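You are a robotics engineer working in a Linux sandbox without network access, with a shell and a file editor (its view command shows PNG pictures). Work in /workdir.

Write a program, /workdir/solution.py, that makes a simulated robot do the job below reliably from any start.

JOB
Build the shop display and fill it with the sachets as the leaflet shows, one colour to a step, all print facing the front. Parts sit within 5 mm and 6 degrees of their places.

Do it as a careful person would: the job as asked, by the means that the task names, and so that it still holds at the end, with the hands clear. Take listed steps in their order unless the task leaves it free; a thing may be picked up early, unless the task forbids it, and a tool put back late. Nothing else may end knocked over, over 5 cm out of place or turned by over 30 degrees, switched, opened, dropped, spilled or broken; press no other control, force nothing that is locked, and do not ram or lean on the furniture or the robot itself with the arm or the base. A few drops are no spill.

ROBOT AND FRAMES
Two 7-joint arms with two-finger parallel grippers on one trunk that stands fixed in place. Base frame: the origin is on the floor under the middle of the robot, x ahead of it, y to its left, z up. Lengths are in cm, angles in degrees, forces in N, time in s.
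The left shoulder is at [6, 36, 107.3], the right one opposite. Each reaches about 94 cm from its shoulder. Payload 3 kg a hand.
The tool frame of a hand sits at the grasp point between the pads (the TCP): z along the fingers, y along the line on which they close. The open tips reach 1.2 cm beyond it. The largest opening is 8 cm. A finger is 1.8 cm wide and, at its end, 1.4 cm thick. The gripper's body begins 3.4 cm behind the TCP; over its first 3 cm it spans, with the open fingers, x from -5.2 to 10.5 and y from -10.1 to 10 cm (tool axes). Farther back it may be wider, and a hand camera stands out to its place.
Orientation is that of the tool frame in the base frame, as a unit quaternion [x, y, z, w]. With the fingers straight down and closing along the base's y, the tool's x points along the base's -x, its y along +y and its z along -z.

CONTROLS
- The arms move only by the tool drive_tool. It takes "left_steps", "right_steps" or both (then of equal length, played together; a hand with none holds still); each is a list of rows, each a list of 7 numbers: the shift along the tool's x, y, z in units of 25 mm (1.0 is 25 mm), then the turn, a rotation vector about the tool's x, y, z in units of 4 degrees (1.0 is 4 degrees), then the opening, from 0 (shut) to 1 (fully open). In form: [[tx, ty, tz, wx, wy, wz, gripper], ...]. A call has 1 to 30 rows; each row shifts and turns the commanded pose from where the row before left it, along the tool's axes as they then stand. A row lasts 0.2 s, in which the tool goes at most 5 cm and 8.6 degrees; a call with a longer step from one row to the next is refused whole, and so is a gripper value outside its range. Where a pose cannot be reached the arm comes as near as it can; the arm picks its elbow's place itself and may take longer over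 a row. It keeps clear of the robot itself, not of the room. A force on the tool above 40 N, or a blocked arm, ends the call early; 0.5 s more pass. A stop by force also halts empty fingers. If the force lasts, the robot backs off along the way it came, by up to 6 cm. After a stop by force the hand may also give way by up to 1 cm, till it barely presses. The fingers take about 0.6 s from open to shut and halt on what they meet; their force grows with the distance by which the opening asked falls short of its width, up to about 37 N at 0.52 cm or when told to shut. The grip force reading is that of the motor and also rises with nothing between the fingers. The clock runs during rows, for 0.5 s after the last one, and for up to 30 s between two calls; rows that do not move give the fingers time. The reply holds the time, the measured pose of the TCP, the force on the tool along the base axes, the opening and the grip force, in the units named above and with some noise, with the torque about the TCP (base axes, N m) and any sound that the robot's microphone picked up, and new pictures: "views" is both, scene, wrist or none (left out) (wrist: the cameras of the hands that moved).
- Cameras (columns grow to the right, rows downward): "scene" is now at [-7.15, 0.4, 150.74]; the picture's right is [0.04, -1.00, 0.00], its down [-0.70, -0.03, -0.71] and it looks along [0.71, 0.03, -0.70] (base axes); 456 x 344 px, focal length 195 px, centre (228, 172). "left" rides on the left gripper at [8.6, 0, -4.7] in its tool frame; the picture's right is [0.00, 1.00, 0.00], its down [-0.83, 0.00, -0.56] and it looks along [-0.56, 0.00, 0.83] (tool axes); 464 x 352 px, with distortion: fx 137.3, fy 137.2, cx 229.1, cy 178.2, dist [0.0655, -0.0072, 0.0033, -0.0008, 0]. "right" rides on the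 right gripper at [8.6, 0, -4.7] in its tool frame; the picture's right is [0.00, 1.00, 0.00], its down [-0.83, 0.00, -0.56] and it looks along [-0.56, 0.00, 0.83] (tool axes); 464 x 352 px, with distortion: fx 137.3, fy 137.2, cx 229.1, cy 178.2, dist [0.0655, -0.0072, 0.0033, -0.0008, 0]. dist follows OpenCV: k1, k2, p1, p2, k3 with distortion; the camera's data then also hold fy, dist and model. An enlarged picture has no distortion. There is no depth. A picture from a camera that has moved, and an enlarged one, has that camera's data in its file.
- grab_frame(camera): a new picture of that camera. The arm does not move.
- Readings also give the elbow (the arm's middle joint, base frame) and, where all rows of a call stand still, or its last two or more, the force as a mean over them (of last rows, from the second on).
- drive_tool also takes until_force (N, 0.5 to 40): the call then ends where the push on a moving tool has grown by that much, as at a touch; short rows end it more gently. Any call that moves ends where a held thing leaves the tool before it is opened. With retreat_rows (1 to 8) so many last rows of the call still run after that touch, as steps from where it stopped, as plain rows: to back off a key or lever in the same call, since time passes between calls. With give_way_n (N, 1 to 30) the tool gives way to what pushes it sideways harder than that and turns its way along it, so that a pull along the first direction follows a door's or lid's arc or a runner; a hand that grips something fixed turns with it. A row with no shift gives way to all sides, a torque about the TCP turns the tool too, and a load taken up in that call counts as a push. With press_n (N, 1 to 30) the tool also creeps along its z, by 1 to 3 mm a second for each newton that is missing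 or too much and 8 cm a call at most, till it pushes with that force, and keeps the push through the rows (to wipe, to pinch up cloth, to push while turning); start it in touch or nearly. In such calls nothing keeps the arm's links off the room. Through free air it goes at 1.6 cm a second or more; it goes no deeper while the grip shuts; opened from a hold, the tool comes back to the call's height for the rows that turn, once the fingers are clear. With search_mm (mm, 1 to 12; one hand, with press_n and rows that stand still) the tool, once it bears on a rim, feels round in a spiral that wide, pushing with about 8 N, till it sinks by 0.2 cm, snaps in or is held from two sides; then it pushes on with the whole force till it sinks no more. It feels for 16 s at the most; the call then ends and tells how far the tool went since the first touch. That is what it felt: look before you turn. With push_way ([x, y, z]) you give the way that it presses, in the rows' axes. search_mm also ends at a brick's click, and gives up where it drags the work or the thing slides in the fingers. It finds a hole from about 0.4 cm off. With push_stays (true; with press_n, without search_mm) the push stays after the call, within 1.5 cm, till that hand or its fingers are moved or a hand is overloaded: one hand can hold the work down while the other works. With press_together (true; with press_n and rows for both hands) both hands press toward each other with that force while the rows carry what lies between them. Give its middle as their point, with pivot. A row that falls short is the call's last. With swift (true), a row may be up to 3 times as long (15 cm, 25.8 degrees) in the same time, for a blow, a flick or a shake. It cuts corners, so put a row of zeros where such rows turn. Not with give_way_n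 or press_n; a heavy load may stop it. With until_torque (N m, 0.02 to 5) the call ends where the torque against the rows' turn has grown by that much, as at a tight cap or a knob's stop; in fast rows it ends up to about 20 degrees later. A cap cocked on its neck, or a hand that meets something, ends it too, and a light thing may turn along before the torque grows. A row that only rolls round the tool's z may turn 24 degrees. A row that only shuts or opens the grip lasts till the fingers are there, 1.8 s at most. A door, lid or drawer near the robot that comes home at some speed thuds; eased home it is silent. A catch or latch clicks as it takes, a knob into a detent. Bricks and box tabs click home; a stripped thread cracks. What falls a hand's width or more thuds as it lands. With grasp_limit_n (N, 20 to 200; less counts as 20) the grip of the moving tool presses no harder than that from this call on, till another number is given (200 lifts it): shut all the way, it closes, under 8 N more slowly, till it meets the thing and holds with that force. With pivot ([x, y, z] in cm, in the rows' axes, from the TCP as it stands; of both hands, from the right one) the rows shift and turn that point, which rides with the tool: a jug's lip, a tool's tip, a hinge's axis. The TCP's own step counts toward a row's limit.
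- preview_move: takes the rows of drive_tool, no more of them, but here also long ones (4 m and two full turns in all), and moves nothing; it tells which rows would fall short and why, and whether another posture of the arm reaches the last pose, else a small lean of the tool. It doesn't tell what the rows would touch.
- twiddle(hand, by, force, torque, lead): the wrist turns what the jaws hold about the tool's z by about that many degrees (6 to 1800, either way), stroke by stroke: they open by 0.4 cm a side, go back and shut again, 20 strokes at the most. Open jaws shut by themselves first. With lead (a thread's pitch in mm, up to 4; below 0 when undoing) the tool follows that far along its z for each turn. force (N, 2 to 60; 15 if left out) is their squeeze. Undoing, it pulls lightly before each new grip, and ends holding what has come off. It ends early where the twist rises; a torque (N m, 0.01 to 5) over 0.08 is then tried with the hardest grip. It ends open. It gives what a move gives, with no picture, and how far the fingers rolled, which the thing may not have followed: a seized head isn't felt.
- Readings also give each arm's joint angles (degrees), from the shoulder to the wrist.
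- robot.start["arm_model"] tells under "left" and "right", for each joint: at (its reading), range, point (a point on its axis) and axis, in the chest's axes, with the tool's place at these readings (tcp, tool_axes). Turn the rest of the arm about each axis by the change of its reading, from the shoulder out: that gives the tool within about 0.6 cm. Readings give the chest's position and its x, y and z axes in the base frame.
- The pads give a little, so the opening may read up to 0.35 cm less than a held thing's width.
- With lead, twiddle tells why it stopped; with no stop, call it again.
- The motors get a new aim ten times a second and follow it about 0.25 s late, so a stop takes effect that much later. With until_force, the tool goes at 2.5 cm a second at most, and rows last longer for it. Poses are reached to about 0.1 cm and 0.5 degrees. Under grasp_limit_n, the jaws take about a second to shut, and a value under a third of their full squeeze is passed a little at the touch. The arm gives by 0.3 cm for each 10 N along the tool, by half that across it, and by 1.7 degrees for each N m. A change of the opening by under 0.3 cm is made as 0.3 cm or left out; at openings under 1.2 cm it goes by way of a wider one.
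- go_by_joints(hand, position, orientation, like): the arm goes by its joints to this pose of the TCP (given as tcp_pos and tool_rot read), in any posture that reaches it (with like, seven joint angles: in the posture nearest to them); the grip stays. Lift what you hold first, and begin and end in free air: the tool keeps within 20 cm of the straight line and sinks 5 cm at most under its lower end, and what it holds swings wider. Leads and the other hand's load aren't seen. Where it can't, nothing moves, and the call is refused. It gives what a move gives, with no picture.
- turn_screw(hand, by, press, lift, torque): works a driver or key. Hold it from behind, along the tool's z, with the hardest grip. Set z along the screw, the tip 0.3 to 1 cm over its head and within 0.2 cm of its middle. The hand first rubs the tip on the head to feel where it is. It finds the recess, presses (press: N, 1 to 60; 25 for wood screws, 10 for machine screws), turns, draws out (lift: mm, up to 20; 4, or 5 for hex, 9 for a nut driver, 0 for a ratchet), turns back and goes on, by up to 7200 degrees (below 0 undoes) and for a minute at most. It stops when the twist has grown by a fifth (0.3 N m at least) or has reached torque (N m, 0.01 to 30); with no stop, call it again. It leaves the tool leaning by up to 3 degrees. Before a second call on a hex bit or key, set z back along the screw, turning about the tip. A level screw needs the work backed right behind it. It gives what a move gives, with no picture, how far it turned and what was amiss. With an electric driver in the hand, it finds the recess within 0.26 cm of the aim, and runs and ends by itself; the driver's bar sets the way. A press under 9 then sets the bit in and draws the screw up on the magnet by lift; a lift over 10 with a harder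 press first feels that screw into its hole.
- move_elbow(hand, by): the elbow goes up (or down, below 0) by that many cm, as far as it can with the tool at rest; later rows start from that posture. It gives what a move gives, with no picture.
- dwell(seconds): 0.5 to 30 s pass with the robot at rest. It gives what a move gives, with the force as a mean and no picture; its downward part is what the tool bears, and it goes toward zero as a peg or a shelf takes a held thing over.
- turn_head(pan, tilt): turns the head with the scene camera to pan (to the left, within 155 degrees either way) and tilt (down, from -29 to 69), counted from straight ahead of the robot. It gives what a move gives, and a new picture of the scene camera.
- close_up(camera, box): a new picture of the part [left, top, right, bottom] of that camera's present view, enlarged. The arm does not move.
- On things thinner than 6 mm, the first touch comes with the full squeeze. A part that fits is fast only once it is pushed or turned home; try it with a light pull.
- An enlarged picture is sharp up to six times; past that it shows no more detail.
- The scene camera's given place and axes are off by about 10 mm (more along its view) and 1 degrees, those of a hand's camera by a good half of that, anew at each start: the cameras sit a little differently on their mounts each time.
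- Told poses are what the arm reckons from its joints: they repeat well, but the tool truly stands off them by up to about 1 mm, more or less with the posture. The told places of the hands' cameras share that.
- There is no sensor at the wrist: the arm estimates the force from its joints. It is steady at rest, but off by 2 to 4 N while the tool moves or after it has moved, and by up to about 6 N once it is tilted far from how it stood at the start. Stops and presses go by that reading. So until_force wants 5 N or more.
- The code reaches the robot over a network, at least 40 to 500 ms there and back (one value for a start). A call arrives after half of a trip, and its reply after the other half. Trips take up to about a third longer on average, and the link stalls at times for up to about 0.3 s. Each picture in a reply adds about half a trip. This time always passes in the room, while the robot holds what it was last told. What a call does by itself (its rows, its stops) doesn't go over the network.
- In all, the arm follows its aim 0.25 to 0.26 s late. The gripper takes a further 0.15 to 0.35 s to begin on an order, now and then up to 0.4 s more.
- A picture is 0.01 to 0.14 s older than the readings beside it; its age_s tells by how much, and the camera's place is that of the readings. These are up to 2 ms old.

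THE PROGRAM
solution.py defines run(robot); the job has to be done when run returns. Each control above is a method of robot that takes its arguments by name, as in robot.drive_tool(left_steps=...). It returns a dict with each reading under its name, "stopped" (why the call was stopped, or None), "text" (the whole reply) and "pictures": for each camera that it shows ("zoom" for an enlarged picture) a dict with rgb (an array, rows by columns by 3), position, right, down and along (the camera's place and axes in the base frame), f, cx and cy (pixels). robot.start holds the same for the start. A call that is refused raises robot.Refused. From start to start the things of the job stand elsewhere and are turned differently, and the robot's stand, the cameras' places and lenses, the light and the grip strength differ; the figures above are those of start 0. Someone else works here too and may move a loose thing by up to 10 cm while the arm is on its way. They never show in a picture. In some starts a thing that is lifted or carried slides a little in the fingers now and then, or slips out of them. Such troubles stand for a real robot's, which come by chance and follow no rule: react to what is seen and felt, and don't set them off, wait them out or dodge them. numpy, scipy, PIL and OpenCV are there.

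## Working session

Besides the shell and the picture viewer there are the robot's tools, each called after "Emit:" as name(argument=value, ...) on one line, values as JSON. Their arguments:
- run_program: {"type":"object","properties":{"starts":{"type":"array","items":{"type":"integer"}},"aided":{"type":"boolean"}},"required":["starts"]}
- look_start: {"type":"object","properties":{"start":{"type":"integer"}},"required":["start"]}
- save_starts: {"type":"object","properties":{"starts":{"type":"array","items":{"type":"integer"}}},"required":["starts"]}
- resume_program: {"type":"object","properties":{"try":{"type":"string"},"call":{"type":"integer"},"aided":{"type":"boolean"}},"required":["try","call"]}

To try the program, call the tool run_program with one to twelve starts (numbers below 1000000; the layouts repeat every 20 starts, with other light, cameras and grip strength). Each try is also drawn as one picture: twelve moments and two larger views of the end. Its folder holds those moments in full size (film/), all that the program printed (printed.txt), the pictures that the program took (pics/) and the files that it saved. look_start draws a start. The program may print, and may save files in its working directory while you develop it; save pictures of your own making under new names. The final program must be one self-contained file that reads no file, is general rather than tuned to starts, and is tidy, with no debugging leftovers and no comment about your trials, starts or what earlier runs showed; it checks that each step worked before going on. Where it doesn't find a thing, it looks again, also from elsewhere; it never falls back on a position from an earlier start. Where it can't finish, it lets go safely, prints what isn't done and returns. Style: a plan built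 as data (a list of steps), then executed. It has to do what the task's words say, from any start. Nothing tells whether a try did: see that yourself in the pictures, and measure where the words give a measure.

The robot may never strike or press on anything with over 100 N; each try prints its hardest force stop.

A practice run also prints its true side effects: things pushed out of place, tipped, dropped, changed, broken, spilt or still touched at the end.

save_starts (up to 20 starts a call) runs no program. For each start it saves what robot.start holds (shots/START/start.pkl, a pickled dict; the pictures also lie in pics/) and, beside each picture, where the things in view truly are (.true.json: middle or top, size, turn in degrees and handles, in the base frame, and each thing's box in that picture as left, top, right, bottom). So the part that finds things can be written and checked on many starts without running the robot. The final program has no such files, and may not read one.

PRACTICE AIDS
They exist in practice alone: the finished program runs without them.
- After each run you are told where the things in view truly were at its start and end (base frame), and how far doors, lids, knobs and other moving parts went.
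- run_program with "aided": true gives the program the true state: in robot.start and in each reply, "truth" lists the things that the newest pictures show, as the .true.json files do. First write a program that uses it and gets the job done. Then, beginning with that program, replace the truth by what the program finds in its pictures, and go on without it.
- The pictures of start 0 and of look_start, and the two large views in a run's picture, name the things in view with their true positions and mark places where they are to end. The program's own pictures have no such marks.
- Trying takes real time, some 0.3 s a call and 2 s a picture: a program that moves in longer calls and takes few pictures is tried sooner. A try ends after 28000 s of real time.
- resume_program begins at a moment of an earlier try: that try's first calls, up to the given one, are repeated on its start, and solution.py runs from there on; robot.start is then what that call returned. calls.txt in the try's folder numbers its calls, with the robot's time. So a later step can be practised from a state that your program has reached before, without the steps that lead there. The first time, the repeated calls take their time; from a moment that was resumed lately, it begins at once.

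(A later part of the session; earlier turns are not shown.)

Emit:
run_program(starts=[102,107,108,111], aided=true)

```text
start 102: the program ran to its end; ended at 1511 s after 749 calls; force stops 0; side effects: none; picture: runs/028_start102/film.png
truly, at the start (base frame, cm): display base middle [66.7, -1.7, 73.0], turned -95.0 degrees; stepped side middle [61.3, -40.3, 79.0], turned -90.0 degrees; stepped side middle [61.3, -44.7, 79.0], turned -90.0 degrees; pocket rail middle [66.7, 38.4, 74.0], turned -164.0 degrees; pocket rail middle [67.9, 31.3, 74.0], turned 3.0 degrees; pocket rail middle [68.2, 26.3, 74.0], turned 3.0 degrees; pocket rail middle [68.5, 21.3, 74.0], turned 3.0 degrees; pocket rail middle [68.8, 16.3, 74.0], turned 3.0 degrees; moringa sachet middle [63.3, -31.4, 77.8], turned -90.0 degrees; moringa sachet middle [56.1, -22.0, 77.8], turned -90.0 degrees; roselle sachet middle [66.9, -31.4, 77.8], turned -90.0 degrees; roselle sachet middle [59.7, -22.0, 77.8], turned -90.0 degrees; lemongrass sachet middle [52.5, -22.0, 77.8], turned -90.0 degrees; lemongrass sachet middle [59.7, -31.4, 77.8], turned -90.0 degrees; blue pea sachet middle [56.1, -31.4, 77.8], turned -90.0 degrees; blue pea sachet middle [66.9, -22.0, 77.8], turned -90.0 degrees
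truly, at the end (base frame, cm): display base middle [56.9, -2.0, 73.0], turned -95.0 degrees; stepped side middle [59.1, 7.6, 79.0], turned -95.0 degrees; stepped side middle [57.5, -11.9, 79.0], turned -95.0 degrees; pocket rail middle [63.0, -2.6, 82.4], turned -95.0 degrees; pocket rail middle [60.0, -2.4, 80.8], turned 85.0 degrees; pocket rail middle [57.0, -2.0, 79.2], turned 85.0 degrees; pocket rail middle [54.0, -1.9, 77.6], turned 85.0 degrees; pocket rail middle [51.0, -1.6, 76.0], turned 85.0 degrees; moringa sachet middle [50.7, -6.3, 80.4], turned -95.0 degrees; moringa sachet middle [51.5, 3.2, 80.4], turned -95.0 degrees; roselle sachet middle [53.8, -6.4, 82.0], turned -95.0 degrees; roselle sachet middle [54.6, 2.9, 82.0], turned -95.0 degrees; lemongrass sachet middle [57.6, 2.7, 83.6], turned -95.0 degrees; lemongrass sachet middle [56.8, -6.7, 83.6], turned -95.0 degrees; blue pea sachet middle [59.8, -6.9, 85.2], turned -95.0 degrees; blue pea sachet middle [60.6, 2.4, 85.2], turned -95.0 degrees
Setback: the rail was not caught by the fingers.
The parts sit within 2.5 mm and 2.7 degrees of their places.
The display is built and filled.

start 107: the program ran to its end; ended at 1833 s after 1042 calls; force stops 0; side effects: none; picture: runs/028_start107/film.png
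truly, at the start (base frame, cm): display base middle [81.6, -6.9, 73.0], turned -92.0 degrees; stepped side middle [75.1, -45.1, 79.0], turned -93.0 degrees; stepped side middle [74.9, -49.5, 79.0], turned -93.0 degrees; pocket rail middle [80.3, 30.4, 74.0], turned 1.0 degrees; pocket rail middle [80.3, 25.4, 74.0], turned 1.0 degrees; pocket rail middle [80.4, 20.4, 74.0], turned 1.0 degrees; pocket rail middle [80.5, 15.4, 74.0], turned 1.0 degrees; pocket rail middle [80.5, 10.4, 74.0], turned 1.0 degrees; moringa sachet middle [77.5, -36.4, 77.8], turned -93.0 degrees; moringa sachet middle [70.8, -26.6, 77.8], turned -93.0 degrees; roselle sachet middle [81.1, -36.5, 77.8], turned -93.0 degrees; roselle sachet middle [74.4, -26.8, 77.8], turned -93.0 degrees; lemongrass sachet middle [67.2, -26.4, 77.8], turned -93.0 degrees; lemongrass sachet middle [73.9, -36.2, 77.8], turned -93.0 degrees; blue pea sachet middle [70.3, -36.0, 77.8], turned -93.0 degrees; blue pea sachet middle [81.6, -27.1, 77.8], turned -93.0 degrees
truly, at the end (base frame, cm): display base middle [66.5, -7.5, 73.0], turned -92.0 degrees; stepped side middle [68.4, 2.3, 79.0], turned -92.0 degrees; stepped side middle [67.7, -17.4, 79.0], turned -92.0 degrees; pocket rail middle [72.7, -7.8, 82.4], turned 88.0 degrees; pocket rail middle [69.7, -7.7, 80.8], turned 88.0 degrees; pocket rail middle [66.7, -7.6, 79.2], turned 88.0 degrees; pocket rail middle [63.7, -7.4, 77.6], turned 88.0 degrees; pocket rail middle [60.7, -7.3, 76.0], turned 88.0 degrees; moringa sachet middle [60.2, -12.1, 80.4], turned -92.0 degrees; moringa sachet middle [60.5, -2.6, 80.4], turned -92.0 degrees; roselle sachet middle [63.3, -12.0, 82.0], turned -92.0 degrees; roselle sachet middle [63.6, -2.8, 82.0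], turned -92.0 degrees; lemongrass sachet middle [66.6, -2.8, 83.6], turned -92.0 degrees; lemongrass sachet middle [66.2, -12.4, 83.6], turned -92.0 degrees; blue pea sachet middle [68.9, -28.0, 78.1], turned 153.0 degrees; blue pea sachet middle [70.0, -3.0, 85.2], turned -92.0 degrees
Setback: the side slipped out of the fingers.
Setback: the side was not caught by the fingers.
Setback: the side was not caught by the fingers.
Setback: the side was not caught by the fingers.
Setback: the red sachet does not hang in the hand as it should.
Setback: the right hand did not get hold of the red sachet.
Setback: the red sachet does not hang in the hand as it should.
Setback: the red sachet does not show in its place.
Setback: the blue sachet was not caught by the fingers.
Setback: the blue sachet was not caught by the fingers.
Setback: the blue sachet was not caught by the fingers.
Setback: the blue sachet was not caught by the fingers.
Setback: the blue sachet was not caught by the fingers.
Setback: the blue sachet was not caught by the fingers.
Setback: the blue sachet was not caught by the fingers.
Not done: set in the right blue sachet

start 108: the program ran to its end; ended at 1401 s after 814 calls; force stops 0; side effects: none; picture: runs/028_start108/film.png
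truly, at the start (base frame, cm): display base middle [65.8, 3.5, 73.0], turned -90.0 degrees; stepped side middle [61.3, -35.3, 79.0], turned -90.0 degrees; stepped side middle [61.3, -39.7, 79.0], turned -90.0 degrees; pocket rail middle [63.0, 43.9, 73.9], turned 10.0 degrees; pocket rail middle [65.6, 36.1, 74.0], turned 5.0 degrees; pocket rail middle [66.0, 31.1, 74.0], turned 5.0 degrees; pocket rail middle [66.4, 26.1, 74.0], turned 5.0 degrees; pocket rail middle [66.8, 21.1, 74.0], turned 5.0 degrees; moringa sachet middle [63.3, -26.4, 77.8], turned -90.0 degrees; moringa sachet middle [56.1, -17.0, 77.8], turned -90.0 degrees; roselle sachet middle [66.9, -26.4, 77.8], turned -90.0 degrees; roselle sachet middle [59.7, -17.0, 77.8], turned -90.0 degrees; lemongrass sachet middle [52.5, -17.0, 77.8], turned -90.0 degrees; lemongrass sachet middle [59.7, -26.4, 77.8], turned -90.0 degrees; blue pea sachet middle [56.1, -26.4, 77.8], turned -90.0 degrees; blue pea sachet middle [66.9, -17.0, 77.8], turned -90.0 degrees
truly, at the end (base frame, cm): display base middle [55.3, 2.9, 73.0], turned -89.0 degrees; stepped side middle [56.7, 13.0, 79.0], turned -89.0 degrees; stepped side middle [56.9, -6.9, 79.0], turned -89.0 degrees; pocket rail middle [61.5, 2.9, 82.4], turned 91.0 degrees; pocket rail middle [58.5, 2.9, 80.8], turned 91.0 degrees; pocket rail middle [55.5, 2.8, 79.2], turned 91.0 degrees; pocket rail middle [52.5, 3.0, 77.6], turned 91.0 degrees; pocket rail middle [49.4, 2.8, 76.0], turned 91.0 degrees; moringa sachet middle [49.7, -1.9, 80.5], turned -89.0 degrees; moringa sachet middle [49.6, 7.5, 80.5], turned -89.0 degrees; roselle sachet middle [52.8, -1.6, 82.1], turned -89.0 degrees; roselle sachet middle [52.6, 7.6, 82.1], turned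 -89.0 degrees; lemongrass sachet middle [55.6, 7.4, 83.7], turned -89.0 degrees; lemongrass sachet middle [55.7, -1.8, 83.7], turned -89.0 degrees; blue pea sachet middle [58.7, -1.9, 85.3], turned -89.0 degrees; blue pea sachet middle [58.6, 7.7, 85.3], turned -89.0 degrees
Setback: the rail slipped out of the fingers.
Setback: the rail slipped out of the fingers.
The parts sit within 3.1 mm and 3.2 degrees of their places.
The display is built and filled.

start 111: the program ran to its end; ended at 1237 s after 678 calls; force stops 0; side effects: none; picture: runs/028_start111/film.png
truly, at the start (base frame, cm): display base middle [71.9, 8.0, 73.0], turned -91.0 degrees; stepped side middle [66.3, -30.3, 79.0], turned -90.0 degrees; stepped side middle [66.3, -34.7, 79.0], turned -90.0 degrees; pocket rail middle [70.5, 44.9, 74.0], turned 174.0 degrees; pocket rail middle [73.0, 40.3, 74.0], turned -3.0 degrees; pocket rail middle [72.7, 35.3, 74.0], turned -3.0 degrees; pocket rail middle [72.5, 30.4, 74.0], turned -3.0 degrees; pocket rail middle [72.2, 25.4, 74.0], turned -3.0 degrees; moringa sachet middle [68.3, -21.4, 77.8], turned -90.0 degrees; moringa sachet middle [61.1, -12.0, 77.8], turned -90.0 degrees; roselle sachet middle [71.9, -21.4, 77.8], turned -90.0 degrees; roselle sachet middle [64.7, -12.0, 77.8], turned -90.0 degrees; lemongrass sachet middle [57.5, -12.0, 77.8], turned -90.0 degrees; lemongrass sachet middle [64.7, -21.4, 77.8], turned -90.0 degrees; blue pea sachet middle [61.1, -21.4, 77.8], turned -90.0 degrees; blue pea sachet middle [71.9, -12.0, 77.8], turned -90.0 degrees
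truly, at the end (base frame, cm): display base middle [57.3, 7.7, 73.0], turned -91.0 degrees; stepped side middle [59.0, 17.5, 79.0], turned -91.0 degrees; stepped side middle [58.7, -2.1, 79.0], turned -91.0 degrees; pocket rail middle [63.6, 7.6, 82.4], turned 89.0 degrees; pocket rail middle [60.6, 7.6, 80.8], turned -91.0 degrees; pocket rail middle [57.6, 7.6, 79.2], turned -91.0 degrees; pocket rail middle [54.6, 7.7, 77.6], turned -91.0 degrees; pocket rail middle [51.5, 7.8, 76.0], turned -91.0 degrees; moringa sachet middle [51.6, 3.2, 80.4], turned -91.0 degrees; moringa sachet middle [51.8, 12.6, 80.4], turned -91.0 degrees; roselle sachet middle [54.7, 3.1, 82.0], turned -91.0 degrees; roselle sachet middle [54.9, 12.5, 82.0], turned -91.0 degrees; lemongrass sachet middle [57.8, 12.5, 83.6], turned -91.0 degrees; lemongrass sachet middle [57.7, 3.1, 83.6], turned -91.0 degrees; blue pea sachet middle [60.7, 3.0, 85.2], turned -91.0 degrees; blue pea sachet middle [60.8, 12.4, 85.2], turned -91.0 degrees
The parts sit within 2.8 mm and 3.2 degrees of their places.
The display is built and filled.
```

```bash
cd /workdir && cat lg.sh cp.sh && wc -l runs/028_start107/printed.txt && grep -n "Setback\|Not done\|^==\|STEP" runs/028_start107/printed.txt | cut -c1-160 | head -80
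```

```text
#!/bin/bash
# lg.sh RUN PATTERN before after [width] [nth] : lines round the nth match, compacted
n=$(grep -E '^\[' runs/$1/log.txt | grep -nE "$2" | sed -n "${6:-1}p" | cut -d: -f1)
grep -E '^\[' runs/$1/log.txt | sed -n "$((n-$3>0?n-$3:1)),$((n+$4))p" | ./cp.sh ${5:-200}
#!/bin/bash
sed -E 's/ +/ /g; s/\[ /[/g; s/ \]/]/g; s/array//g; s/(^|[^0-9])0\./\1./g; s/ est-true//g; s/\(?(left|right) hand\)?: //; s/ q \[[-0-9 ]*\]//; s/^\[[0-9]+ /[/' | cut -c1-${1:-200}
16 runs/028_start107/printed.txt
1:Setback: the side slipped out of the fingers.
2:Setback: the side was not caught by the fingers.
3:Setback: the side was not caught by the fingers.
4:Setback: the side was not caught by the fingers.
5:Setback: the red sachet does not hang in the hand as it should.
6:Setback: the right hand did not get hold of the red sachet.
7:Setback: the red sachet does not hang in the hand as it should.
8:Setback: the red sachet does not show in its place.
9:Setback: the blue sachet was not caught by the fingers.
10:Setback: the blue sachet was not caught by the fingers.
11:Setback: the blue sachet was not caught by the fingers.
12:Setback: the blue sachet was not caught by the fingers.
13:Setback: the blue sachet was not caught by the fingers.
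14:Setback: the blue sachet was not caught by the fingers.
15:Setback: the blue sachet was not caught by the fingers.
16:Not done: set in the right blue sachet
```

View /workdir/runs/028_start107/film.png

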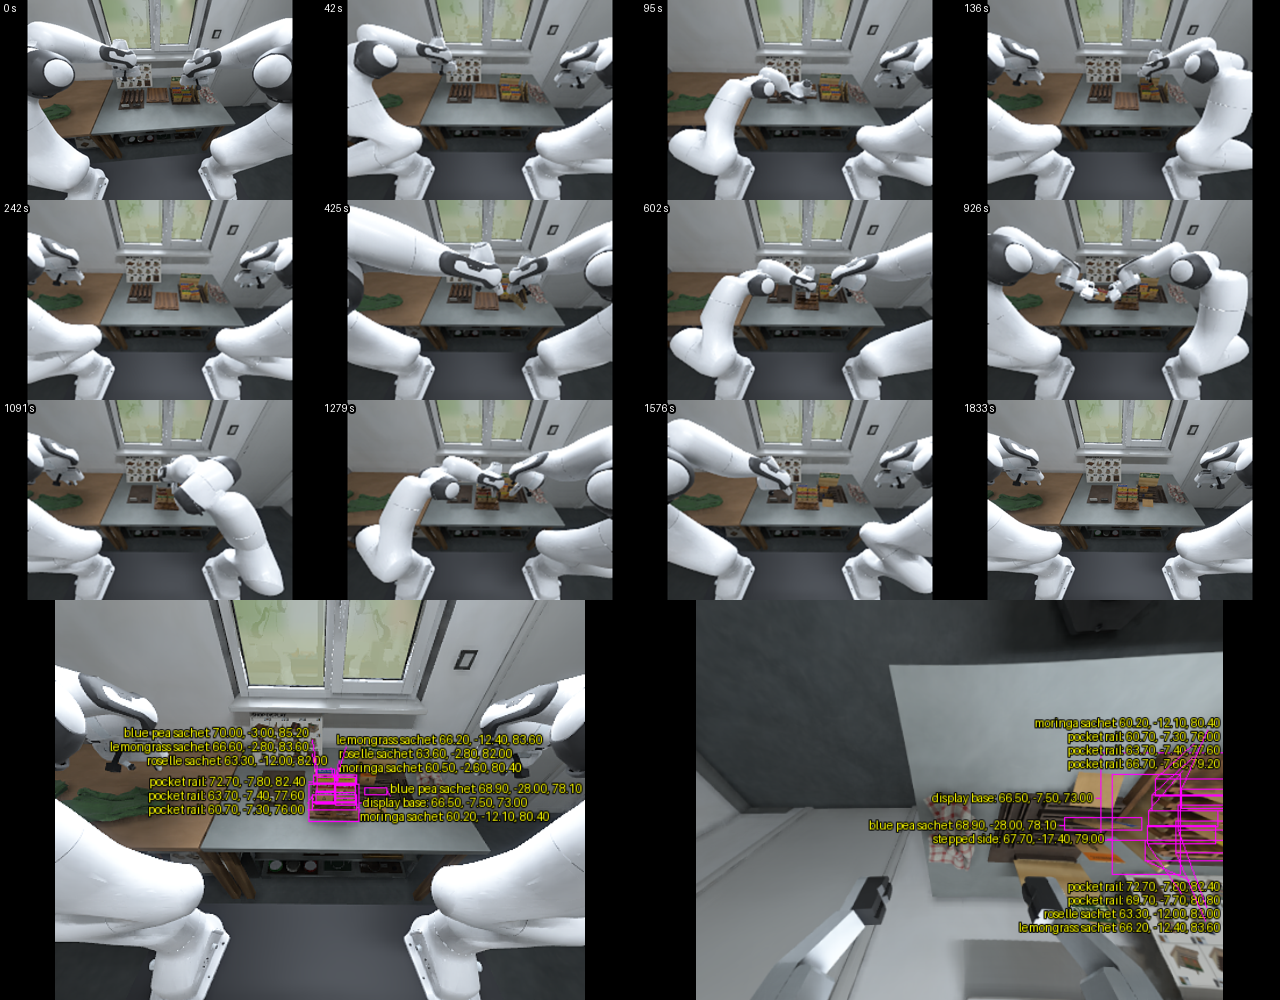

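```bash
cd /workdir && grep -E '^\[' runs/028_start107/log.txt | grep -nE "etback|STEP|step" | ./cp.sh 110 | head -70
```

```text
1:[0 c0 s0] STEP 0 find the base, the rack and the tray
7:[9 c9 s2] STEP 1 calibrate the left camera
17:[29 c22 s4] STEP 2 calibrate the head camera
20:[35 c25 s5] STEP 3 find the rails and the tags
30:[44 c34 s8] STEP 4 calibrate the right camera
42:[66 c49 s10] STEP 5 tell the sachets' colours
52:[76 c58 s13] STEP 6 draw the base within reach
69:[111 c74 s16] STEP 7 set in the left side
251:[464 c264 s35] STEP 8 set in the right side
284:[503 c288 s40] STEP 9 set in rail 1
314:[543 c310 s44] STEP 10 set in rail 2
342:[576 c330 s48] STEP 11 set in rail 3
370:[608 c350 s52] STEP 12 set in rail 4
398:[641 c370 s56] STEP 13 set in rail 5
426:[677 c390 s60] STEP 14 set in the left green sachet
465:[725 c418 s65] STEP 15 set in the right green sachet
509:[774 c446 s70] STEP 16 rest the green sachets forward
534:[804 c464 s73] STEP 17 set in the left red sachet
571:[850 c490 s78] STEP 18 set in the right red sachet
828:[1283 c741 s108] STEP 19 rest the red sachets forward
855:[1316 c761 s111] STEP 20 set in the left yellow sachet
892:[1365 c787 s116] STEP 21 set in the right yellow sachet
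942:[1430 c824 s123] STEP 22 rest the yellow sachets forward
967:[1459 c842 s126] STEP 23 set in the left blue sachet
1022:[1535 c884 s133] STEP 24 set in the right blue sachet
```

```bash
cd /workdir && cat src/g_builder.py | sed -n 1,330p
```

```text
# ---------------------------------------------------------------------------- handling things


TRIES = 7


class Builder(Finder):
    """Slides the carriers, takes up the parts and sets them into the display."""

    def slide(self, arm, carrier, place):
        """Slides the base (by fingertips set in its front slots) or the rack (by an empty holder)."""
        self.park(arm.partner)
        for _ in range(5):
            self.locate(arm, carrier)
            way = place - carrier.pose[:3, 3]
            if np.linalg.norm(way) < 1.5:
                return
            if carrier is self.base:
                arm.opening, hold = OPEN, shift(TAG_X, 0, 1.6) @ turn(y=-28) @ shift(0.9, 0, TIP) @ DOWN
            else:
                arm.opening, hold = 3.0, shift(-4, RACK_SIDES[0][1], 2.1) @ DOWN
            self.travel(arm, shift(-1, 0, 3.5) @ carrier.pose @ hold)
            if not self.follow([self.cameras.shoot(arm.name, outline(carrier))], carrier):
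                continue
            touch, way = carrier.pose @ hold, place - carrier.pose[:3, 3]
            if carrier is self.base:
                arm.move(shift(z=1) @ touch, shift(z=-0.4) @ touch, step=0.3, until_force=8)
                downward = (-arm.aim[2, :3]).tolist()
                arm.move(*[arm.aim] * 6, shift(*way) @ arm.aim, step=0.4, press_n=10, push_way=downward)
                arm.aim = arm.pose
            else:
                arm.move(shift(z=2) @ touch, touch, step=0.5, until_force=8)
                arm.set_opening(0.0)
                arm.move(shift(*way) @ arm.aim, step=0.7)
                arm.set_opening(3.0)
            for thing in self.group(carrier):
                thing.pose = shift(*(arm.pose - touch)[:2, 3]) @ thing.pose
            arm.glide(shift(-0.5, 0, 3) @ arm.aim)
        raise Trouble(f"the {carrier} does not slide")

    def draw_base_near(self):
        """Slides the base toward the robot till both hands reach its back with the fingers straight down."""
        start, best = self.base.pose, None
        beside = min(self.rails, key=lambda rail: rail.pose[1, 3])
        for angle in range(-16, 17, 2):
            way, clearances = np.zeros(3), []
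            while (self.right.stretch(self.base.pose @ shift(HEADER_X, 0, 31) @ DOWN) > 68
                   or self.base.pose[0, 3] > max(beside.pose[0, 3] - 11.5, 54)):
                way += carry(turn(z=angle), (-1, 0, 0))
                self.base.pose = shift(*way) @ start
                clearances.append(min(1.5, *(clearance(self.base, t) for t in [self.rack, self.tray] + self.rails)))
            self.base.pose = start
            rating = np.mean(clearances + [0]) + min(clearances + [9]) - 0.003 * abs(angle)
            if best is None or rating > best[0]:
                best = rating, way
        self.slide(self.left, self.base, start[:3, 3] + best[1])

    def draw_rack_near(self):
        """Slides the emptied rack toward the robot if the header in it is out of reach."""
        beyond = self.right.stretch(self.rack.pose @ self.holders[self.header][1] @ shift(z=24) @ DOWN) - 70.5
        if beyond > 0:
            if self.rack_home is None:
                self.rack_home = self.rack.pose[:3, 3]
            self.slide(self.right, self.rack, self.rack.pose[:3, 3] - (beyond + 2, 0.5, 0))

    def slide_rack_back(self):
        if self.rack_home is not None:
            self.slide(self.right, self.rack, self.rack_home)

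    # ------------------------------------------------------------------------ taking up

    def grip_in_holder(self, part):
        """The grip for a part in its holder: round it as it leans, then upright so that it does not bind."""
        if part.kind == "sachet":
            return self.grip_for_sachet(part)
        arm, tool, opening, width = {
            "side": (self.right, shift(3.1, 0, 8.6) @ turn(y=-12) @ DOWN, 2.2, 0.6),
            "header": (self.right, shift(z=16.8) @ turn(z=90) @ DOWN, 3.0, 0.4),
            "tag": (self.left, shift(z=3.3) @ turn(y=-23) @ DOWN, OPEN, 7.0)}[part.kind]
        carrier, seat = self.seats[part]
        way_in = [shift(z=4.5) @ part.pose @ tool, shift(z=1) @ part.pose @ tool, carrier.pose @ seat @ tool]
        return Grip(arm, way_in, opening, (width, width), inverse(tool), (0, 0, 3.2))

    def grip_for_sachet(self, part):
        """The fingers go round the sachet's top and tip it forward as far as the header behind asks for."""
        arm, seat = self.right, self.rack.pose @ self.seats[part][1]
        entries = []
        for lean, (ahead, opening) in itertools.product((2, 7, 11, 13, 15, 17, 19, 22),
                                                        ((0, 1.9), (0.35, 1.9), (-0.35, 1.9), (0.6, 2.3), (1.2, 3.6))):
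            top = carry(part.pose, SACHET_GRIP[:3, 3] - (ahead, 0, 0))
            entry = shift(*top - seat[:3, 3]) @ seat @ turn(y=-lean) @ turn(z=90) @ DOWN
            free = min(self.path_room(arm, [shift(z=z) @ entry for z in (0, 1, 4)], opening),
                       self.jaw_room(part, entry, opening))
            entries.append((min(free, 0.45) - 0.002 * lean - 0.02 * abs(ahead), entry, opening))
        free, entry, opening = max(entries, key=lambda each: each[0])
        for lean in np.arange(2, 7, 0.5):
            sachet = seat @ leaning(lean)
            if clearance(hand_at(sachet @ SACHET_GRIP, 0.4), self.header) > 0.05:
                break
        dlog("sachet grip", free, lean_of(entry), opening, lean)  #D
        way_in = [shift(z=4.5) @ entry, entry, sachet @ SACHET_GRIP]
        return Grip(arm, way_in, opening, (0.3, 0.3), inverse(SACHET_GRIP), 2.8 * sachet[:3, 2], free=free)

    def stroke(self, start, end, opening):
        """Lets the right hand's fingertips down at one pose, and pushes gently to another."""
        arm = self.right
        arm.opening = opening
        self.travel(arm, shift(z=3) @ start)
        arm.move(start, step=0.5, until_force=7)
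        if gap(arm.pose, start)[0] < 0.3:
            arm.move(end, end, step=0.2)
        arm.glide(shift(z=0.5) @ start, shift(z=3) @ start, step=0.7)

    def make_room_in_rack(self, part):
        """Tips a sachet and the one before it forward, if they lean back, with a corner of the fingertips."""
        corner_to_tool = turn(z=yaw_of(self.rack.pose)) @ turn(y=-22) @ DOWN @ shift(-0.9, 0, -TIP)
        for sachet in self.neighbours(part):
            seat = self.rack.pose @ self.seats[sachet][1]
            if sachet.pose[0, 3] < part.pose[0, 3] + 1 and carry(inverse(seat) @ sachet.pose, (0, 0, 10))[0] > -0.2:
                start, end = carry(sachet.pose, (0.5, 0, 10.05)), carry(seat, (-0.5, 0, 9.8))
                self.stroke(shift(*start) @ corner_to_tool, shift(*end) @ corner_to_tool, 1.9)
                sachet.pose = seat @ leaning(4.5)

    def neighbours(self, part):
        """A sachet in the rack and those right before and behind it, from the front."""
        return [each for each in self.sachets
                if each in self.group(self.rack) and gap(self.seats[each][1], self.seats[part][1])[0] < 4]

    def can_insert(self, arm, part, tool, width, place, margin=0.15):
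        """Whether a hand that holds a part in this way gets it to its place."""
        pose = self.goal(place) @ tool
        strain = max(arm.strain(pose), arm.strain(shift(z=8) @ pose))
        if lean_of(pose) > (74 if part.kind == "tag" else 48) - 20 * margin or strain > 1.015 - 0.1 * margin:
            return False
        others = [thing for thing in self.scene if thing is not part and thing.kind != "sachet"]
        hands = [hand_at(shift(z=z) @ pose, min(width + 1, OPEN)) for z in (0, 4)]
        return all(room(hand, others) > margin for hand in hands) and all(
            clearance(hands[0], sachet) > margin - 0.65 for sachet in self.sachets if sachet in self.seats)

    def grip_loose(self, part, place):
        """The best grip for a part that lies about: one that inserts it, or else one to hand it over from."""
        pinches = pinches_of(part)
        useful = {arm: [p for p in pinches if self.can_insert(arm, part, p.tool, p.width, place)] for arm in self.arms}
        takers = {arm: [p for p in useful[arm.partner] if not p.shallow][:40] for arm in self.arms}
        options = []
        for pinch in pinches:
            toward_upright = np.sign((part.pose @ pinch.tool)[2, 1])
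            for skew in (0, 15, 30, 42, 52) if pinch.width < 1 else (0,):
                pose = part.pose @ pinch.skewed(skew * toward_upright)
                if lean_of(pose) < 100:
                    cost = pinch.cost + (lean_of(pose) / 60) ** 2 + (skew / 30) ** 2
                    options.append((cost, pinch, skew, pose))
        found = []
        for cost, pinch, skew, pose in sorted(options, key=lambda option: option[0]):
            if len(found) >= 8 and cost > sorted(each[0] for each in found)[7]:
                break
            back = -(part.pose @ pinch.tool)[:3, 2]
            onto_table = 0.3 if pinch.shallow else 0  # the fingertips are to touch what the plate lies on
            way = [shift(*distance * back) @ pose for distance in (onto_table, 1, 2.5, 4.5)]
            deeper = shift(*-onto_table * back)
            for arm in self.arms:
                strain = max(arm.strain(way[0]), arm.strain(way[-1]))
                if strain > 1:
                    continue
                openings = [min(pinch.span(skew) + slack, OPEN) for slack in (1.6, 0.8)]
                above = [shift(z=z) @ way[-1] for z in (3, 7, 12)]
                free, opening = max((min(self.path_room(arm, way + above, each), self.jaw_room(part, pose, each)), each)
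                                    for each in openings)
                if free < 0.04:
                    continue
                tool = inverse(part.pose) @ deeper @ part.pose @ pinch.tool
                handovers = 0 if pinch in useful[arm] else 1 if any(
                    hands_apart(tool, pinch.width, p.tool, p.width) for p in takers[arm]) else 2
                grip = Grip(arm, [way[-1], deeper @ pose], opening, (pinch.width, pinch.span(skew)), inverse(tool),
                            ready=not (handovers or skew or part in self.unread))
                found.append((cost + 2.5 * handovers + 3 * max(0.5 - free, 0) + 0.3 * strain ** 4, grip))
                grip.note = (handovers, skew, pinch.depth, round(free, 2), round(strain, 2))  #D
        for cost, grip in sorted(found, key=lambda each: each[0])[:20]:
            if self.route(grip.arm, grip.way_in[0], grip.way_in[1:]):
                dlog("grip", part, grip.arm.name, cost, grip.note, ps(inverse(grip.in_hand)), lean_of(grip.way_in[0]), grip.opening)  #D
                return grip
        raise Trouble(f"no hand gets hold of the {part} as it lies")

    def look_at_part(self, arm, part):
        """Makes sure from close by that a part is still there."""
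        shots = [self.cameras.shoot(arm.name, outline(part), 6.0 if part in self.seats else 3.0)]
        if part in self.seats:
            there = self.follow(shots, self.seats[part][0])
            if there and part.kind == "sachet":
                self.find_leans(shots, self.neighbours(part))
            there = there and support(shots, part, self.scene) > 0.3
        else:
            fit(shots, [part], [Play([part], 0.4 * FLAT, shift(*part.centre))], self.scene, (0.35, 0.15, 0.08))
            there = evidence(shots, part, self.scene) > -3
        dlog("look", part, there, support(shots, part, self.scene), evidence(shots, part, self.scene), dtruth(part))  #D
        dsnap("look")  #D
        if not there and part not in self.seats:
            raise Lost(part, "is not where it was")
        if not there:
            self.locate(arm, self.seats[part][0])

    def way_out(self, arm):
        """The shift that frees a loose part best from what it lies among."""
        across = arm.pose[:3, 1]
        options = []
        ways = (np.array([0, 0, 1.0]), unit((0, 0, 1) - across[2] * across), -arm.pose[:3, 2])
        for way, length in itertools.product(ways, (2.5, 5.5, 10)):
            moves = [way * each for each in np.arange(1, length + 0.1, 1.5)]
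            moves += [way * length + (0, 0, z) for z in (2, 5, 9)]
            cramp = sum(max(0.3 - self.path_room(arm, [shift(*move) @ arm.pose]), 0) for move in moves)
            options.append((cramp + 0.01 * length - 0.05 * way[2], way * length))
        return min(options, key=lambda option: option[0])[1]

    def pick(self, part, place):
        """Takes up a part. Returns the arm that holds it, and whether it is ready to go straight to its place."""
        seated = part in self.seats
        grip = self.grip_in_holder(part) if seated else self.grip_loose(part, place)
        arm, planned = grip.arm, part.pose
        if grip.ready and lean_of(grip.way_in[0]) < 30 and np.linalg.norm(part.centre - self.base.centre) > 14:
            self.watch(arm.partner, self.goal(place) @ inverse(grip.in_hand))
        else:
            self.park(arm.partner)
        arm.opening = grip.opening
        self.travel(arm, grip.way_in[0])
        self.look_at_part(arm, part)
        if seated:
            grip = self.grip_in_holder(part)
            if grip.free < 0.05:
                self.make_room_in_rack(part)
                self.travel(arm, grip.way_in[0])
                self.look_at_part(arm, part)
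                grip = self.grip_in_holder(part)
        else:
            grip.way_in = [part.pose @ inverse(planned) @ pose for pose in grip.way_in]
        arm.opening = grip.opening
        if gap(arm.pose, grip.way_in[0])[0] > 3:
            self.travel(arm, grip.way_in[0])
        arm.glide(grip.way_in[0])
        arm.move(*grip.way_in[1:], step=0.5, angle=3, until_force=9)
        arrived = gap(arm.pose, grip.way_in[-1])[0] < 0.5
        if arrived:
            arm.set_opening(0.0)
        if not arrived or not max(grip.widths[0] - 0.4, 0.1) < arm.width < grip.widths[1] + 0.25:
            arm.set_opening(grip.opening)
            arm.move(*grip.way_in[-2::-1], step=1.0)
            arm.glide(shift(z=5) @ arm.aim)
            if not seated:
                raise Lost(part, "was not caught by the fingers")
            self.locate(arm, self.seats[part][0])
            raise Trouble(f"the {part} was not caught by the fingers")
        miss = inverse(arm.pose) @ grip.way_in[-1]
        arm.held, arm.in_hand = part, shift(miss[0, 3], 0, miss[2, 3]) @ turn(y=turn_of(miss)[1]) @ grip.in_hand
        arm.stands_at(arm.pose)
        if seated:
            self.draw_out(grip)
        else:
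            arm.move(shift(*self.way_out(arm)) @ arm.aim, step=0.5)
        return arm, grip.ready

    def draw_out(self, grip):
        """Lifts the held part out of its holder; if it binds there, sets it down again."""
        arm, part = grip.arm, grip.arm.held
        seat, start, force, width = self.seats.pop(part), arm.aim, min(arm.force[2], 0), arm.width
        arm.move(shift(*grip.way_out) @ start, step=0.5)
        dlog("drawn", part, arm.force[2] - force, arm.width - width)  #D
        if arm.force[2] < force - 5 or arm.width > width + 0.04:
            arm.move(start, step=0.3)
            arm.held, self.seats[part] = None, seat
            arm.set_opening(grip.opening)
            arm.glide(shift(z=5) @ start)
            self.locate(arm, seat[0])
            raise Trouble(f"the {part} binds in its holder")

    def fit_load(self, arm, shots, reach):
        """Finds how the held part has slid and turned between the pads."""
        if reach:
            seek(shots, Play([arm.held], reach * np.array([0.5, 0, 0.5, 0, 6, 0]), arm.pose), self.scene, 2.5 * reach)
        fit(shots, [arm.held], [Play([arm.held], (0.3, 0, 0.3, 0, 3, 0), arm.pose)], self.scene, (0.35, 0.15, 0.08))
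        return evidence(shots, arm.held, self.scene), inverse(arm.pose) @ arm.held.pose

    def beside_display(self, side):
        """A place over which a part can be handled without its falling into the display."""
        return 53, self.base.pose[1, 3] + 21 * side

    def show(self, arm, pose):
        """Fits the held part as the other hand's camera sees it. Returns the evidence for each of its flips."""
        part, results, ratings = arm.held, [], []
        self.hover(arm, pose)
        self.view(arm.partner, part.centre, 70 * arm.side, 62, 36, 22)
        shots = [self.cameras.shoot(each.name, outline(part), 8) for each in self.arms]
        for swing in (0, 15, -15, 30, -30, 45, -45, 60, -60, 80, -80):
            for flip in part.flips():
                part.pose = arm.pose @ turn(y=swing) @ arm.in_hand @ flip
                rating, in_hand = self.fit_load(arm, shots, 1.5)
                results.append((rating, in_hand @ inverse(flip), support(shots, part, self.scene)))
            _, in_hand, share = max(results, key=lambda result: result[0])
            if share > 0.65:
                break
        for flip in part.flips():
            part.pose = arm.pose @ in_hand @ flip
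            ratings.append(evidence(shots, part, self.scene) + self.lettering(shots, part))
        arm.in_hand = in_hand
        arm.stands_at(arm.pose)
        dlog("inspect", part, np.array(ratings), share, ps(inverse(arm.in_hand)), dtruth(part))  #D
        dsnap("inspect")  #D
        return np.array(ratings)

    def inspect(self, arm):
        """Shows the held part from two sides, and its likely front if need be, to learn how it sits in the hand."""
        part = arm.held
        self.park(arm.partner)
        if arm.wound_up():
            self.park(arm)
        facing = shift(*self.beside_display(arm.side), TABLE + 13 + part.radius) @ turn(z=70 * arm.side)
        poses = {(lean, yaw): facing @ turn(y=lean) @ turn(z=-yaw * arm.side) @ DOWN
                 for lean in (0, 70) for yaw in range(0, 280, 20)}
        ratings = self.show(arm, poses[0, 100]) + self.show(arm, poses[0, 260])
        ratings[0] += 0 if part in self.unread else 10
        if part.kind != "rail" and (ratings > ratings.max() - 6).sum() > 1:
            front, to_camera = -(arm.in_hand @ part.flips()[ratings.argmax()])[:, 0], (facing @ turn(y=-62))[:, 2]
            best = max(poses.values(), key=lambda pose: pose @ front @ to_camera - arm.strain(pose) ** 6)
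            ratings += self.show(arm, best)
        arm.in_hand = arm.in_hand @ part.flips()[ratings.argmax()]
        arm.stands_at(arm.pose)
        self.unread.discard(part)
        self.park(arm.partner)

    def meeting(self, giver, tool):
```

```bash
cd /workdir && cat src/g_builder.py | sed -n 330,602p; cat src/h_plan.py
```

```text
    def meeting(self, giver, tool):
        """A pose for the giving hand at which the other hand reaches the part with its tool placed so."""
        taker, to_taker = giver.partner, giver.in_hand @ tool
        options = []
        rotations = Rotation.random(1500, random_state=0).as_rotvec(degrees=True)
        for (spot, cost), rotation in itertools.product(((self.beside_display(1), 0), ((54, 0), 0.3)), rotations):
            pose = shift(*spot, TABLE + 22) @ turn(*rotation) @ shift(*-to_taker[:3, 3] / 2)
            pair = (giver, pose), (taker, pose @ to_taker)
            if max(lean_of(each) for _, each in pair) < 100:
                crossing = sum(arm.side * each[1, 2] for arm, each in pair)
                strain = max(arm.strain(each) for arm, each in pair)
                options.append((cost + strain + 5 * max(strain - 0.85, 0) + 0.25 * crossing, pose))
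        for _, pose in sorted(options, key=lambda option: option[0])[:6]:
            for rise in range(0, 24, 2):
                giving = shift(z=rise) @ pose
                taking = [giving @ to_taker @ shift(z=-back) for back in (7, 0)]
                others = [thing for thing in self.scene if thing is not giver.held]
                if min(self.path_room(giver, [giving]), *(room(hand_at(each, OPEN), others) for each in taking)) > 2:
                    break
            aside = shift(y=10 * taker.side) @ taking[0]
            if self.route(giver, giving) and self.route(taker, aside, taking):
                return giving
        return None

    def lay_down(self, arm):
        """Sets the held part on the bare table in front, and lets go of it."""
        self.hover(arm, shift(-7) @ shift(*self.beside_display(arm.side), TABLE + 3) @ turn(z=-90 * arm.side) @ DOWN)
        arm.move(shift(z=-room(arm.held, []) - 0.3) @ arm.aim, step=0.4, until_force=8)
        arm.held = None
        arm.set_opening(OPEN)
        arm.move(shift(z=8) @ arm.aim)

    def next_grip(self, giver, place):
        """The other hand's pinch, one that inserts the part or else leaves room for that, and the giver's pose."""
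        part, taker = giver.held, giver.partner
        pinches = [pinch for pinch in pinches_of(part) if not pinch.shallow]
        useful = {arm: [p for p in pinches if self.can_insert(arm, part, p.tool, p.width, place)] for arm in self.arms}
        passing = (pinch for pinch in pinches
                   if any(hands_apart(pinch.tool, pinch.width, p.tool, p.width) for p in useful[giver][:5]))
        possible = (pinch for pinch in itertools.chain(useful[taker], passing)
                    if hands_apart(inverse(giver.in_hand), giver.width, pinch.tool, pinch.width, margin=0.4))
        for pinch in itertools.islice(possible, 12):
            giving = self.meeting(giver, pinch.tool)
            if giving is not None:
                dlog("handover", part, pinch in useful[taker], pinch.width, ps(pinch.tool), ps(giving), lean_of(giving), lean_of(giving @ giver.in_hand @ pinch.tool), len(useful[taker]))  #D
                return pinch, giving
        return None, None

    def hand_over(self, giver, place):
        """Passes the held part to the other hand; where that cannot be done, lays it down to be taken anew."""
        part, taker = giver.held, giver.partner
        self.park(taker)
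        pinch, giving = self.next_grip(giver, place)
        if not pinch:
            self.lay_down(giver)
            raise Lost(part, "cannot be passed to the other hand")
        self.travel(giver, giving)
        taker.opening = min(pinch.width + 2, OPEN)
        self.travel(taker, shift(y=10 * taker.side) @ part.pose @ pinch.tool @ shift(z=-7))
        taker.glide(part.pose @ pinch.tool @ shift(z=-7), step=1.5)
        giver.in_hand = self.fit_load(giver, [self.cameras.shoot(arm.name, outline(part)) for arm in self.arms], 0)[1]
        dsnap("handover")  #D
        target = part.pose @ pinch.tool
        taker.glide(target @ shift(z=-5), step=1.0)
        taker.move(target, target, step=0.5, until_force=10)
        if gap(taker.pose, target)[0] < 0.5:
            taker.set_opening(0.0)
        if max(pinch.width - 0.4, 0.1) < taker.width < pinch.width + 0.25:
            taker.held, taker.in_hand, giver.held = part, inverse(pinch.tool), None
        leaving = giver if taker.held else taker
        leaving.set_opening(min(leaving.width + 2, OPEN))
        leaving.move(leaving.aim @ shift(z=-6), shift(y=10 * leaving.side) @ leaving.aim @ shift(z=-8), step=1.0)
        self.park(leaving)
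        if giver.held:
            raise Trouble(f"the {taker.name} hand did not get hold of the {part}")
        return taker

    # ------------------------------------------------------------------------ setting in

    def look_at_display(self, arm, part):
        """Fits the display and a part, held over it or just let go, to pictures from both hands."""
        watcher = arm.partner
        shots = [self.cameras.shoot(watcher.name, outline(part, self.base), 2.5),
                 self.cameras.shoot(arm.name, np.r_[outline(part), [part.pose[:3, 3] - (0, 0, 3)]], 3.0)]
        if not self.follow(shots[:1], self.base):
            self.locate(watcher, self.base)
            raise Trouble("the display was not where it had been")
        self.fit_display(arm, part, shots)
        dsnap("display", part=self.scene.index(part))  #D
        return shots

    def fit_display(self, arm, part, shots):
        """The part is fitted from where it is expected and from the best of a wider search; the better one counts."""
        group, results = [thing for thing in self.group(self.base) if thing is not part], []
        spread, frame = (IN_HAND, arm.pose) if arm.held else (np.array(SEATED[part.kind]), part.pose)
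        expected = part.pose
        plays = [Play(group, 0.3 * FLAT)] + [Play([each], SEATED[each.kind]) for each in group[1:]]
        plays += [ShotPlay([shot], [size] * 3 + [0.1] * 3) for shot, size in zip(shots, (0.15, 0.03))]
        fit(shots, group, plays, self.scene, (0.3, 0.1))
        for reach in (0, 2):
            part.pose = expected
            if reach:
                seek(shots, Play([part], reach * spread, frame), self.scene, 2.5)
            fit(shots, [part], [Play([part], spread, frame)], self.scene, (0.2, 0.1) if reach else (0.4, 0.2, 0.1))
            results.append((evidence(shots, part, self.scene) - 2 * reach, part.pose))
        part.pose = max(results, key=lambda result: result[0])[1]
        fit(shots, group + [part], plays + [Play([part], spread, frame)], self.scene)
        dlog("inhand" if arm.held else "let go", ps(inverse(expected) @ part.pose), [round(r[0]) for r in results], [round(support([s], part, self.scene), 2) for s in shots], dtruth(part), dtruth(self.base))  #D
        if arm.held:
            arm.in_hand = inverse(arm.pose) @ part.pose

    def insert(self, arm, place, least_support):
        """Feels the held part into its slot, down to the floor of that."""
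        part = arm.held
        above = shift(z=MOUTHS[part.kind][0] + 1.3)
        self.travel(arm, self.goal(place) @ above @ inverse(arm.in_hand))
        self.watch(arm.partner, self.goal(place) @ inverse(arm.in_hand))
        for wiggle in (0, 0.12, 0.2, 0.3, 0.4):
            if support(self.look_at_display(arm, part), part, self.scene) < least_support:
                raise Trouble(f"the {part} does not hang in the hand as it should")
            goal, to_tool = self.goal(place), inverse(arm.in_hand)
            way = [goal @ pose @ to_tool for pose in way_into_slot(part.kind, wiggle)]
            arm.move(way[0], way[0], step=0.3, angle=2)
            foot = arm.in_hand[:3, 3]
            error = shift(*np.clip(carry(way[0], foot) - carry(arm.pose, foot), -0.2, 0.2) * 0.7)
            free = arm.move(*(error @ pose for pose in way[1:]), step=0.15, angle=1.2, until_force=9 + 8 * wiggle)
            dlog("entry", part, wiggle, free, part.pose[2, 3] - goal[2, 3], error[:3, 3], arm.force)  #D
            if free or part.pose[2, 3] - goal[2, 3] < MOUTHS[part.kind][-1] - 0.5:
                arm.move(error @ goal @ shift(z=-0.2) @ to_tool, step=0.25, until_force=12)
                dlog("seat", ps(inverse(goal) @ part.pose), arm.force)  #D
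                if part.pose[2, 3] - goal[2, 3] < 0.22 + wiggle / 2:
                    return
            arm.move(shift(z=(goal @ above)[2, 3] - part.pose[2, 3]) @ arm.aim, step=0.5)
            arm.glide(goal @ above @ to_tool)
        raise Trouble(f"the {part} does not go into its slot")

    def let_go(self, arm, place):
        """Opens the hand, takes it up and checks that the part stands in its place."""
        part, arm.held, width = arm.held, None, arm.width
        if part.kind == "sachet":  # it takes its rail to the middle, and settles between the barely opened fingers
            astray = (inverse(self.base.pose) @ self.goal(place))[1, 3] - place[2] * POCKET_Y
            arm.move(shift(*(0.05 - astray) * self.base.pose[:3, 1]) @ arm.aim, step=0.15)
            arm.set_opening(THICKNESS["sachet"] + 0.2)
        arm.set_opening(min(width + 1.1, OPEN))
        part.pose = self.goal(place)
        arm.move(shift(z=3) @ arm.aim, step=1.0)
        arm.opening = max(arm.opening, 3.0)
        arm.move(*[arm.drawn_in(shift(z=4) @ arm.aim, 71)] * 2)
        shots = self.look_at_display(arm, part)
        dlog("placed", place, support(shots, part, self.scene), evidence(shots, part, self.scene), ps(inverse(self.goal(place)) @ part.pose), dtruth(part))  #D
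        if not self.shows_seated(shots, part):
            part.pose = self.goal(place)
            shots = self.front_views(arm)
            self.fit_display(arm, part, shots)
            dsnap("front", part=self.scene.index(part))  #D
            if not self.shows_seated(shots, part):
                raise Lost(part, "does not show in its place")

    def shows_seated(self, shots, part):
        """Whether the pictures show a part as fitted: its print in front, and neither end up on the slot's rim."""
        seated, rim = part.pose, MOUTHS[part.kind][-1]
        ratings = [evidence(shots, part, self.scene)]
        for cocked in (by_corner(part.kind, 0.15, 0, rim), by_corner(part.kind, -0.15, -rim, -rim)):
            part.pose = seated @ cocked
            fit(shots, [part], [Play([part], (0.2, 0.2, 0.1, 0.5, 0.5, 0.5))], self.scene, (0.3, 0.1))
            ratings.append(evidence(shots, part, self.scene) - 3)
        part.pose = seated
        dlog("seated?", np.array(ratings), self.lettering(shots, part))  #D
        return np.argmax(ratings) == 0 and support(shots, part, self.scene) > 0.5 and self.lettering(shots, part) >= 0

    def tip_sachets(self, place, push):
        """Tips both sachets of a step with the open fingertips, so far behind the middle or (below 0) before it."""
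        middle, way = self.goal(place), np.sign(push)
        corner_to_tool = turn(y=-25 if way > 0 else 0) @ DOWN @ shift(0.9 * way, 0, -TIP)
        self.stroke(*(middle @ shift(x, 0, 9.9) @ corner_to_tool for x in (-1.6 * way, push)), OPEN)

    def straighten(self, step, pushes, span):
        """Tips a step's sachets by the given pushes, which centre their feet, till their tops are within a span."""
        arm, sachets = self.right, [self.built["sachet", step, side] for side in (-1, 1)]
        middle = ("sachet", step, 0)
        for attempt in range(3):
            for push in pushes if attempt else ():
                self.tip_sachets(middle, np.sign(push) * max(abs(push), 0.18 * attempt))
            arm.opening = 1.8
            self.watch(self.left, self.goal(middle) @ shift(z=10) @ DOWN)
            self.hover(arm, self.goal(middle) @ shift(z=16) @ DOWN)
            self.fit_display(arm, sachets[1], self.look_at_display(arm, sachets[0]))
            tops = [carry(inverse(self.goal(middle)) @ sachet.pose, (0, 0, 10))[0] for sachet in sachets]
            dlog("tops", np.array(tops), [dtruth(s) for s in sachets])  #D
            if span[0] < min(tops) and max(tops) < span[1]:
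                return
        if np.abs(tops).max() > 1.2:
            raise Trouble(f"the sachets of step {step + 1} lean too far")

    def next_part(self, kind, colour):
        """Of the parts of this sort, the one that lies on top and nearest to the display."""
        stock = [p for p in self.parts if p.kind == kind and p.colour == colour and p not in self.built.values()]

        def order(part):
            lifted = Thing(kind, shift(z=1.5) @ part.pose, colour)
            covered = any(clearance(lifted, other) < -0.2 for other in stock if other is not part)
            return part in self.seats, covered, abs(part.centre[1] - self.base.centre[1])

        return min(stock, key=order)

    def install(self, place, colour=None):
        """Brings a part to a place of the display, from wherever it is by now."""
        arm, ready = next((arm for arm in self.arms if arm.held), None), False
        part = arm.held if arm else self.next_part(place[0], colour)
        if arm or not self.sits_at(part, self.goal(place)):
            if not arm:
                arm, ready = self.pick(part, place)
            if not ready:
                self.inspect(arm)
                for _ in range(3):
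                    if not self.can_insert(arm, part, inverse(arm.in_hand), arm.width, place, margin=-0.15):
                        arm = self.hand_over(arm, place)
            self.insert(arm, place, 0.42 if ready else 0.25)
            self.let_go(arm, place)
        self.built[place] = part
        self.seats[part] = self.base, inverse(self.base.pose) @ self.goal(place)

    def check_display(self):
        """Fits the finished display afresh, and tells how far its parts are off their places."""
        shots, group = self.front_views(self.right), self.group(self.base)
        if not self.follow(shots, self.base):
            self.locate(self.right, self.base)
            raise Trouble("the display was not where it had been")
        places = {}
        for place, part in self.built.items():
            lean = -turn_of(inverse(self.base.pose) @ part.pose)[1] if part.kind == "sachet" else 0
            places[part] = self.goal(place)
            part.pose = places[part] @ leaning(np.clip(lean, -2.5, 2.5))
        plays = [ShotPlay([shot], [0.3] * 3 + [0.5] * 3) for shot in shots]
        plays += [Play([part], 1.5 * np.array(SEATED[part.kind])) for part in places]
        fit(shots, group, plays, self.scene, (0.5, 0.3, 0.15, 0.08, 0.05))
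        dlog("check", [(p.kind[0], round(evidence(shots, p, self.scene))) for p in self.built.values()])  #D
        dsnap("check")  #D
        for part in places:
            if evidence(shots, part, self.scene) < -8:
                raise Trouble(f"the {part} does not show in its place")
        distance, angle = np.max([gap(part.pose, place, part.middle) for part, place in places.items()], axis=0)
        print(f"The parts sit within {10 * distance:.1f} mm and {angle:.1f} degrees of their places.")

    def clear_hands(self):
        """Parks the empty hands, the higher one first."""
        for arm in sorted(self.arms, key=lambda arm: -arm.pose[2, 3]):
            if not arm.held:
                self.park(arm)

    def give_up(self):
        for arm in self.arms:
            if arm.held:
                self.lay_down(arm)
        self.clear_hands()

    def carry_out(self, action, arguments):
        """Does one step of the plan, trying anew after each mishap. Returns whether it got done."""
        for attempt in range(TRIES):
            try:
                if attempt or any(arm.wound_up() for arm in self.arms):
                    self.clear_hands()
                for part in list(self.lost):
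                    self.search(part)
                action(self, *arguments)
                return True
            except (Trouble, self.robot.Refused, ValueError, cv2.error) as trouble:
                print(f"Setback: {trouble}.")
                dlog("TROUBLE", trouble)  #D
                if isinstance(trouble, Lost):
                    self.lost[trouble.part], trouble.part.pose = trouble.part.pose, None
                dsnap("trouble")  #D
        return False


# ---------------------------------------------------------------------------- the plan

HANDS = {1: "left", -1: "right"}
PLAN = [
    ("find the base, the rack and the tray", Builder.survey, ()),
    ("calibrate the left camera", Builder.calibrate, ("left",)),
    ("calibrate the head camera", Builder.calibrate_head, ()),
    ("find the rails and the tags", Builder.read_tray, ()),
    ("calibrate the right camera", Builder.calibrate, ("right",)),
    ("tell the sachets' colours", Builder.read_rack, ()),
    ("draw the base within reach", Builder.draw_base_near, ()),
    *[(f"set in the {HANDS[side]} side", Builder.install, (("side", side),)) for side in HANDS],
    *[(f"set in rail {step + 1}", Builder.install, (("rail", step),)) for step in range(len(STEPS))],
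    *[each for step, colour in enumerate(STEP_COLOURS) for each in (
        (f"set in the left {colour} sachet", Builder.install, (("sachet", step, 1), colour)),
        (f"set in the right {colour} sachet", Builder.install, (("sachet", step, -1), colour)),
        (f"rest the {colour} sachets forward", Builder.straighten, (step, (0.4, -0.3), (-0.62, -0.3))))],
    ("draw the header within reach", Builder.draw_rack_near, ()),
    ("set in the header", Builder.install, (("header",),)),
    ("slide the rack back", Builder.slide_rack_back, ()),
    ("set in the price tag", Builder.install, (("tag", 1), "black")),
    ("set in the steeping tag", Builder.install, (("tag", -1), "white")),
    *[(f"straighten the {colour} sachets", Builder.straighten, (step, (0.25,), (-0.5, 1.2)))
      for step, colour in enumerate(STEP_COLOURS)],
    ("check the display", Builder.check_display, ()),
    ("take the hands clear", Builder.clear_hands, ()),
]


def run(robot):
    builder = Builder(robot)
    for number, (_, action, arguments) in enumerate(PLAN):
        if dskip(number): continue  #D
        if not builder.carry_out(action, arguments):
            builder.lost.clear()
            builder.carry_out(Builder.give_up, ())
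            print("Not done:", PLAN[number][0]); return  #D
            print("Not done:", "; ".join(name for name, _, _ in PLAN[number:]))
            return
    print("The display is built and filled.")
```

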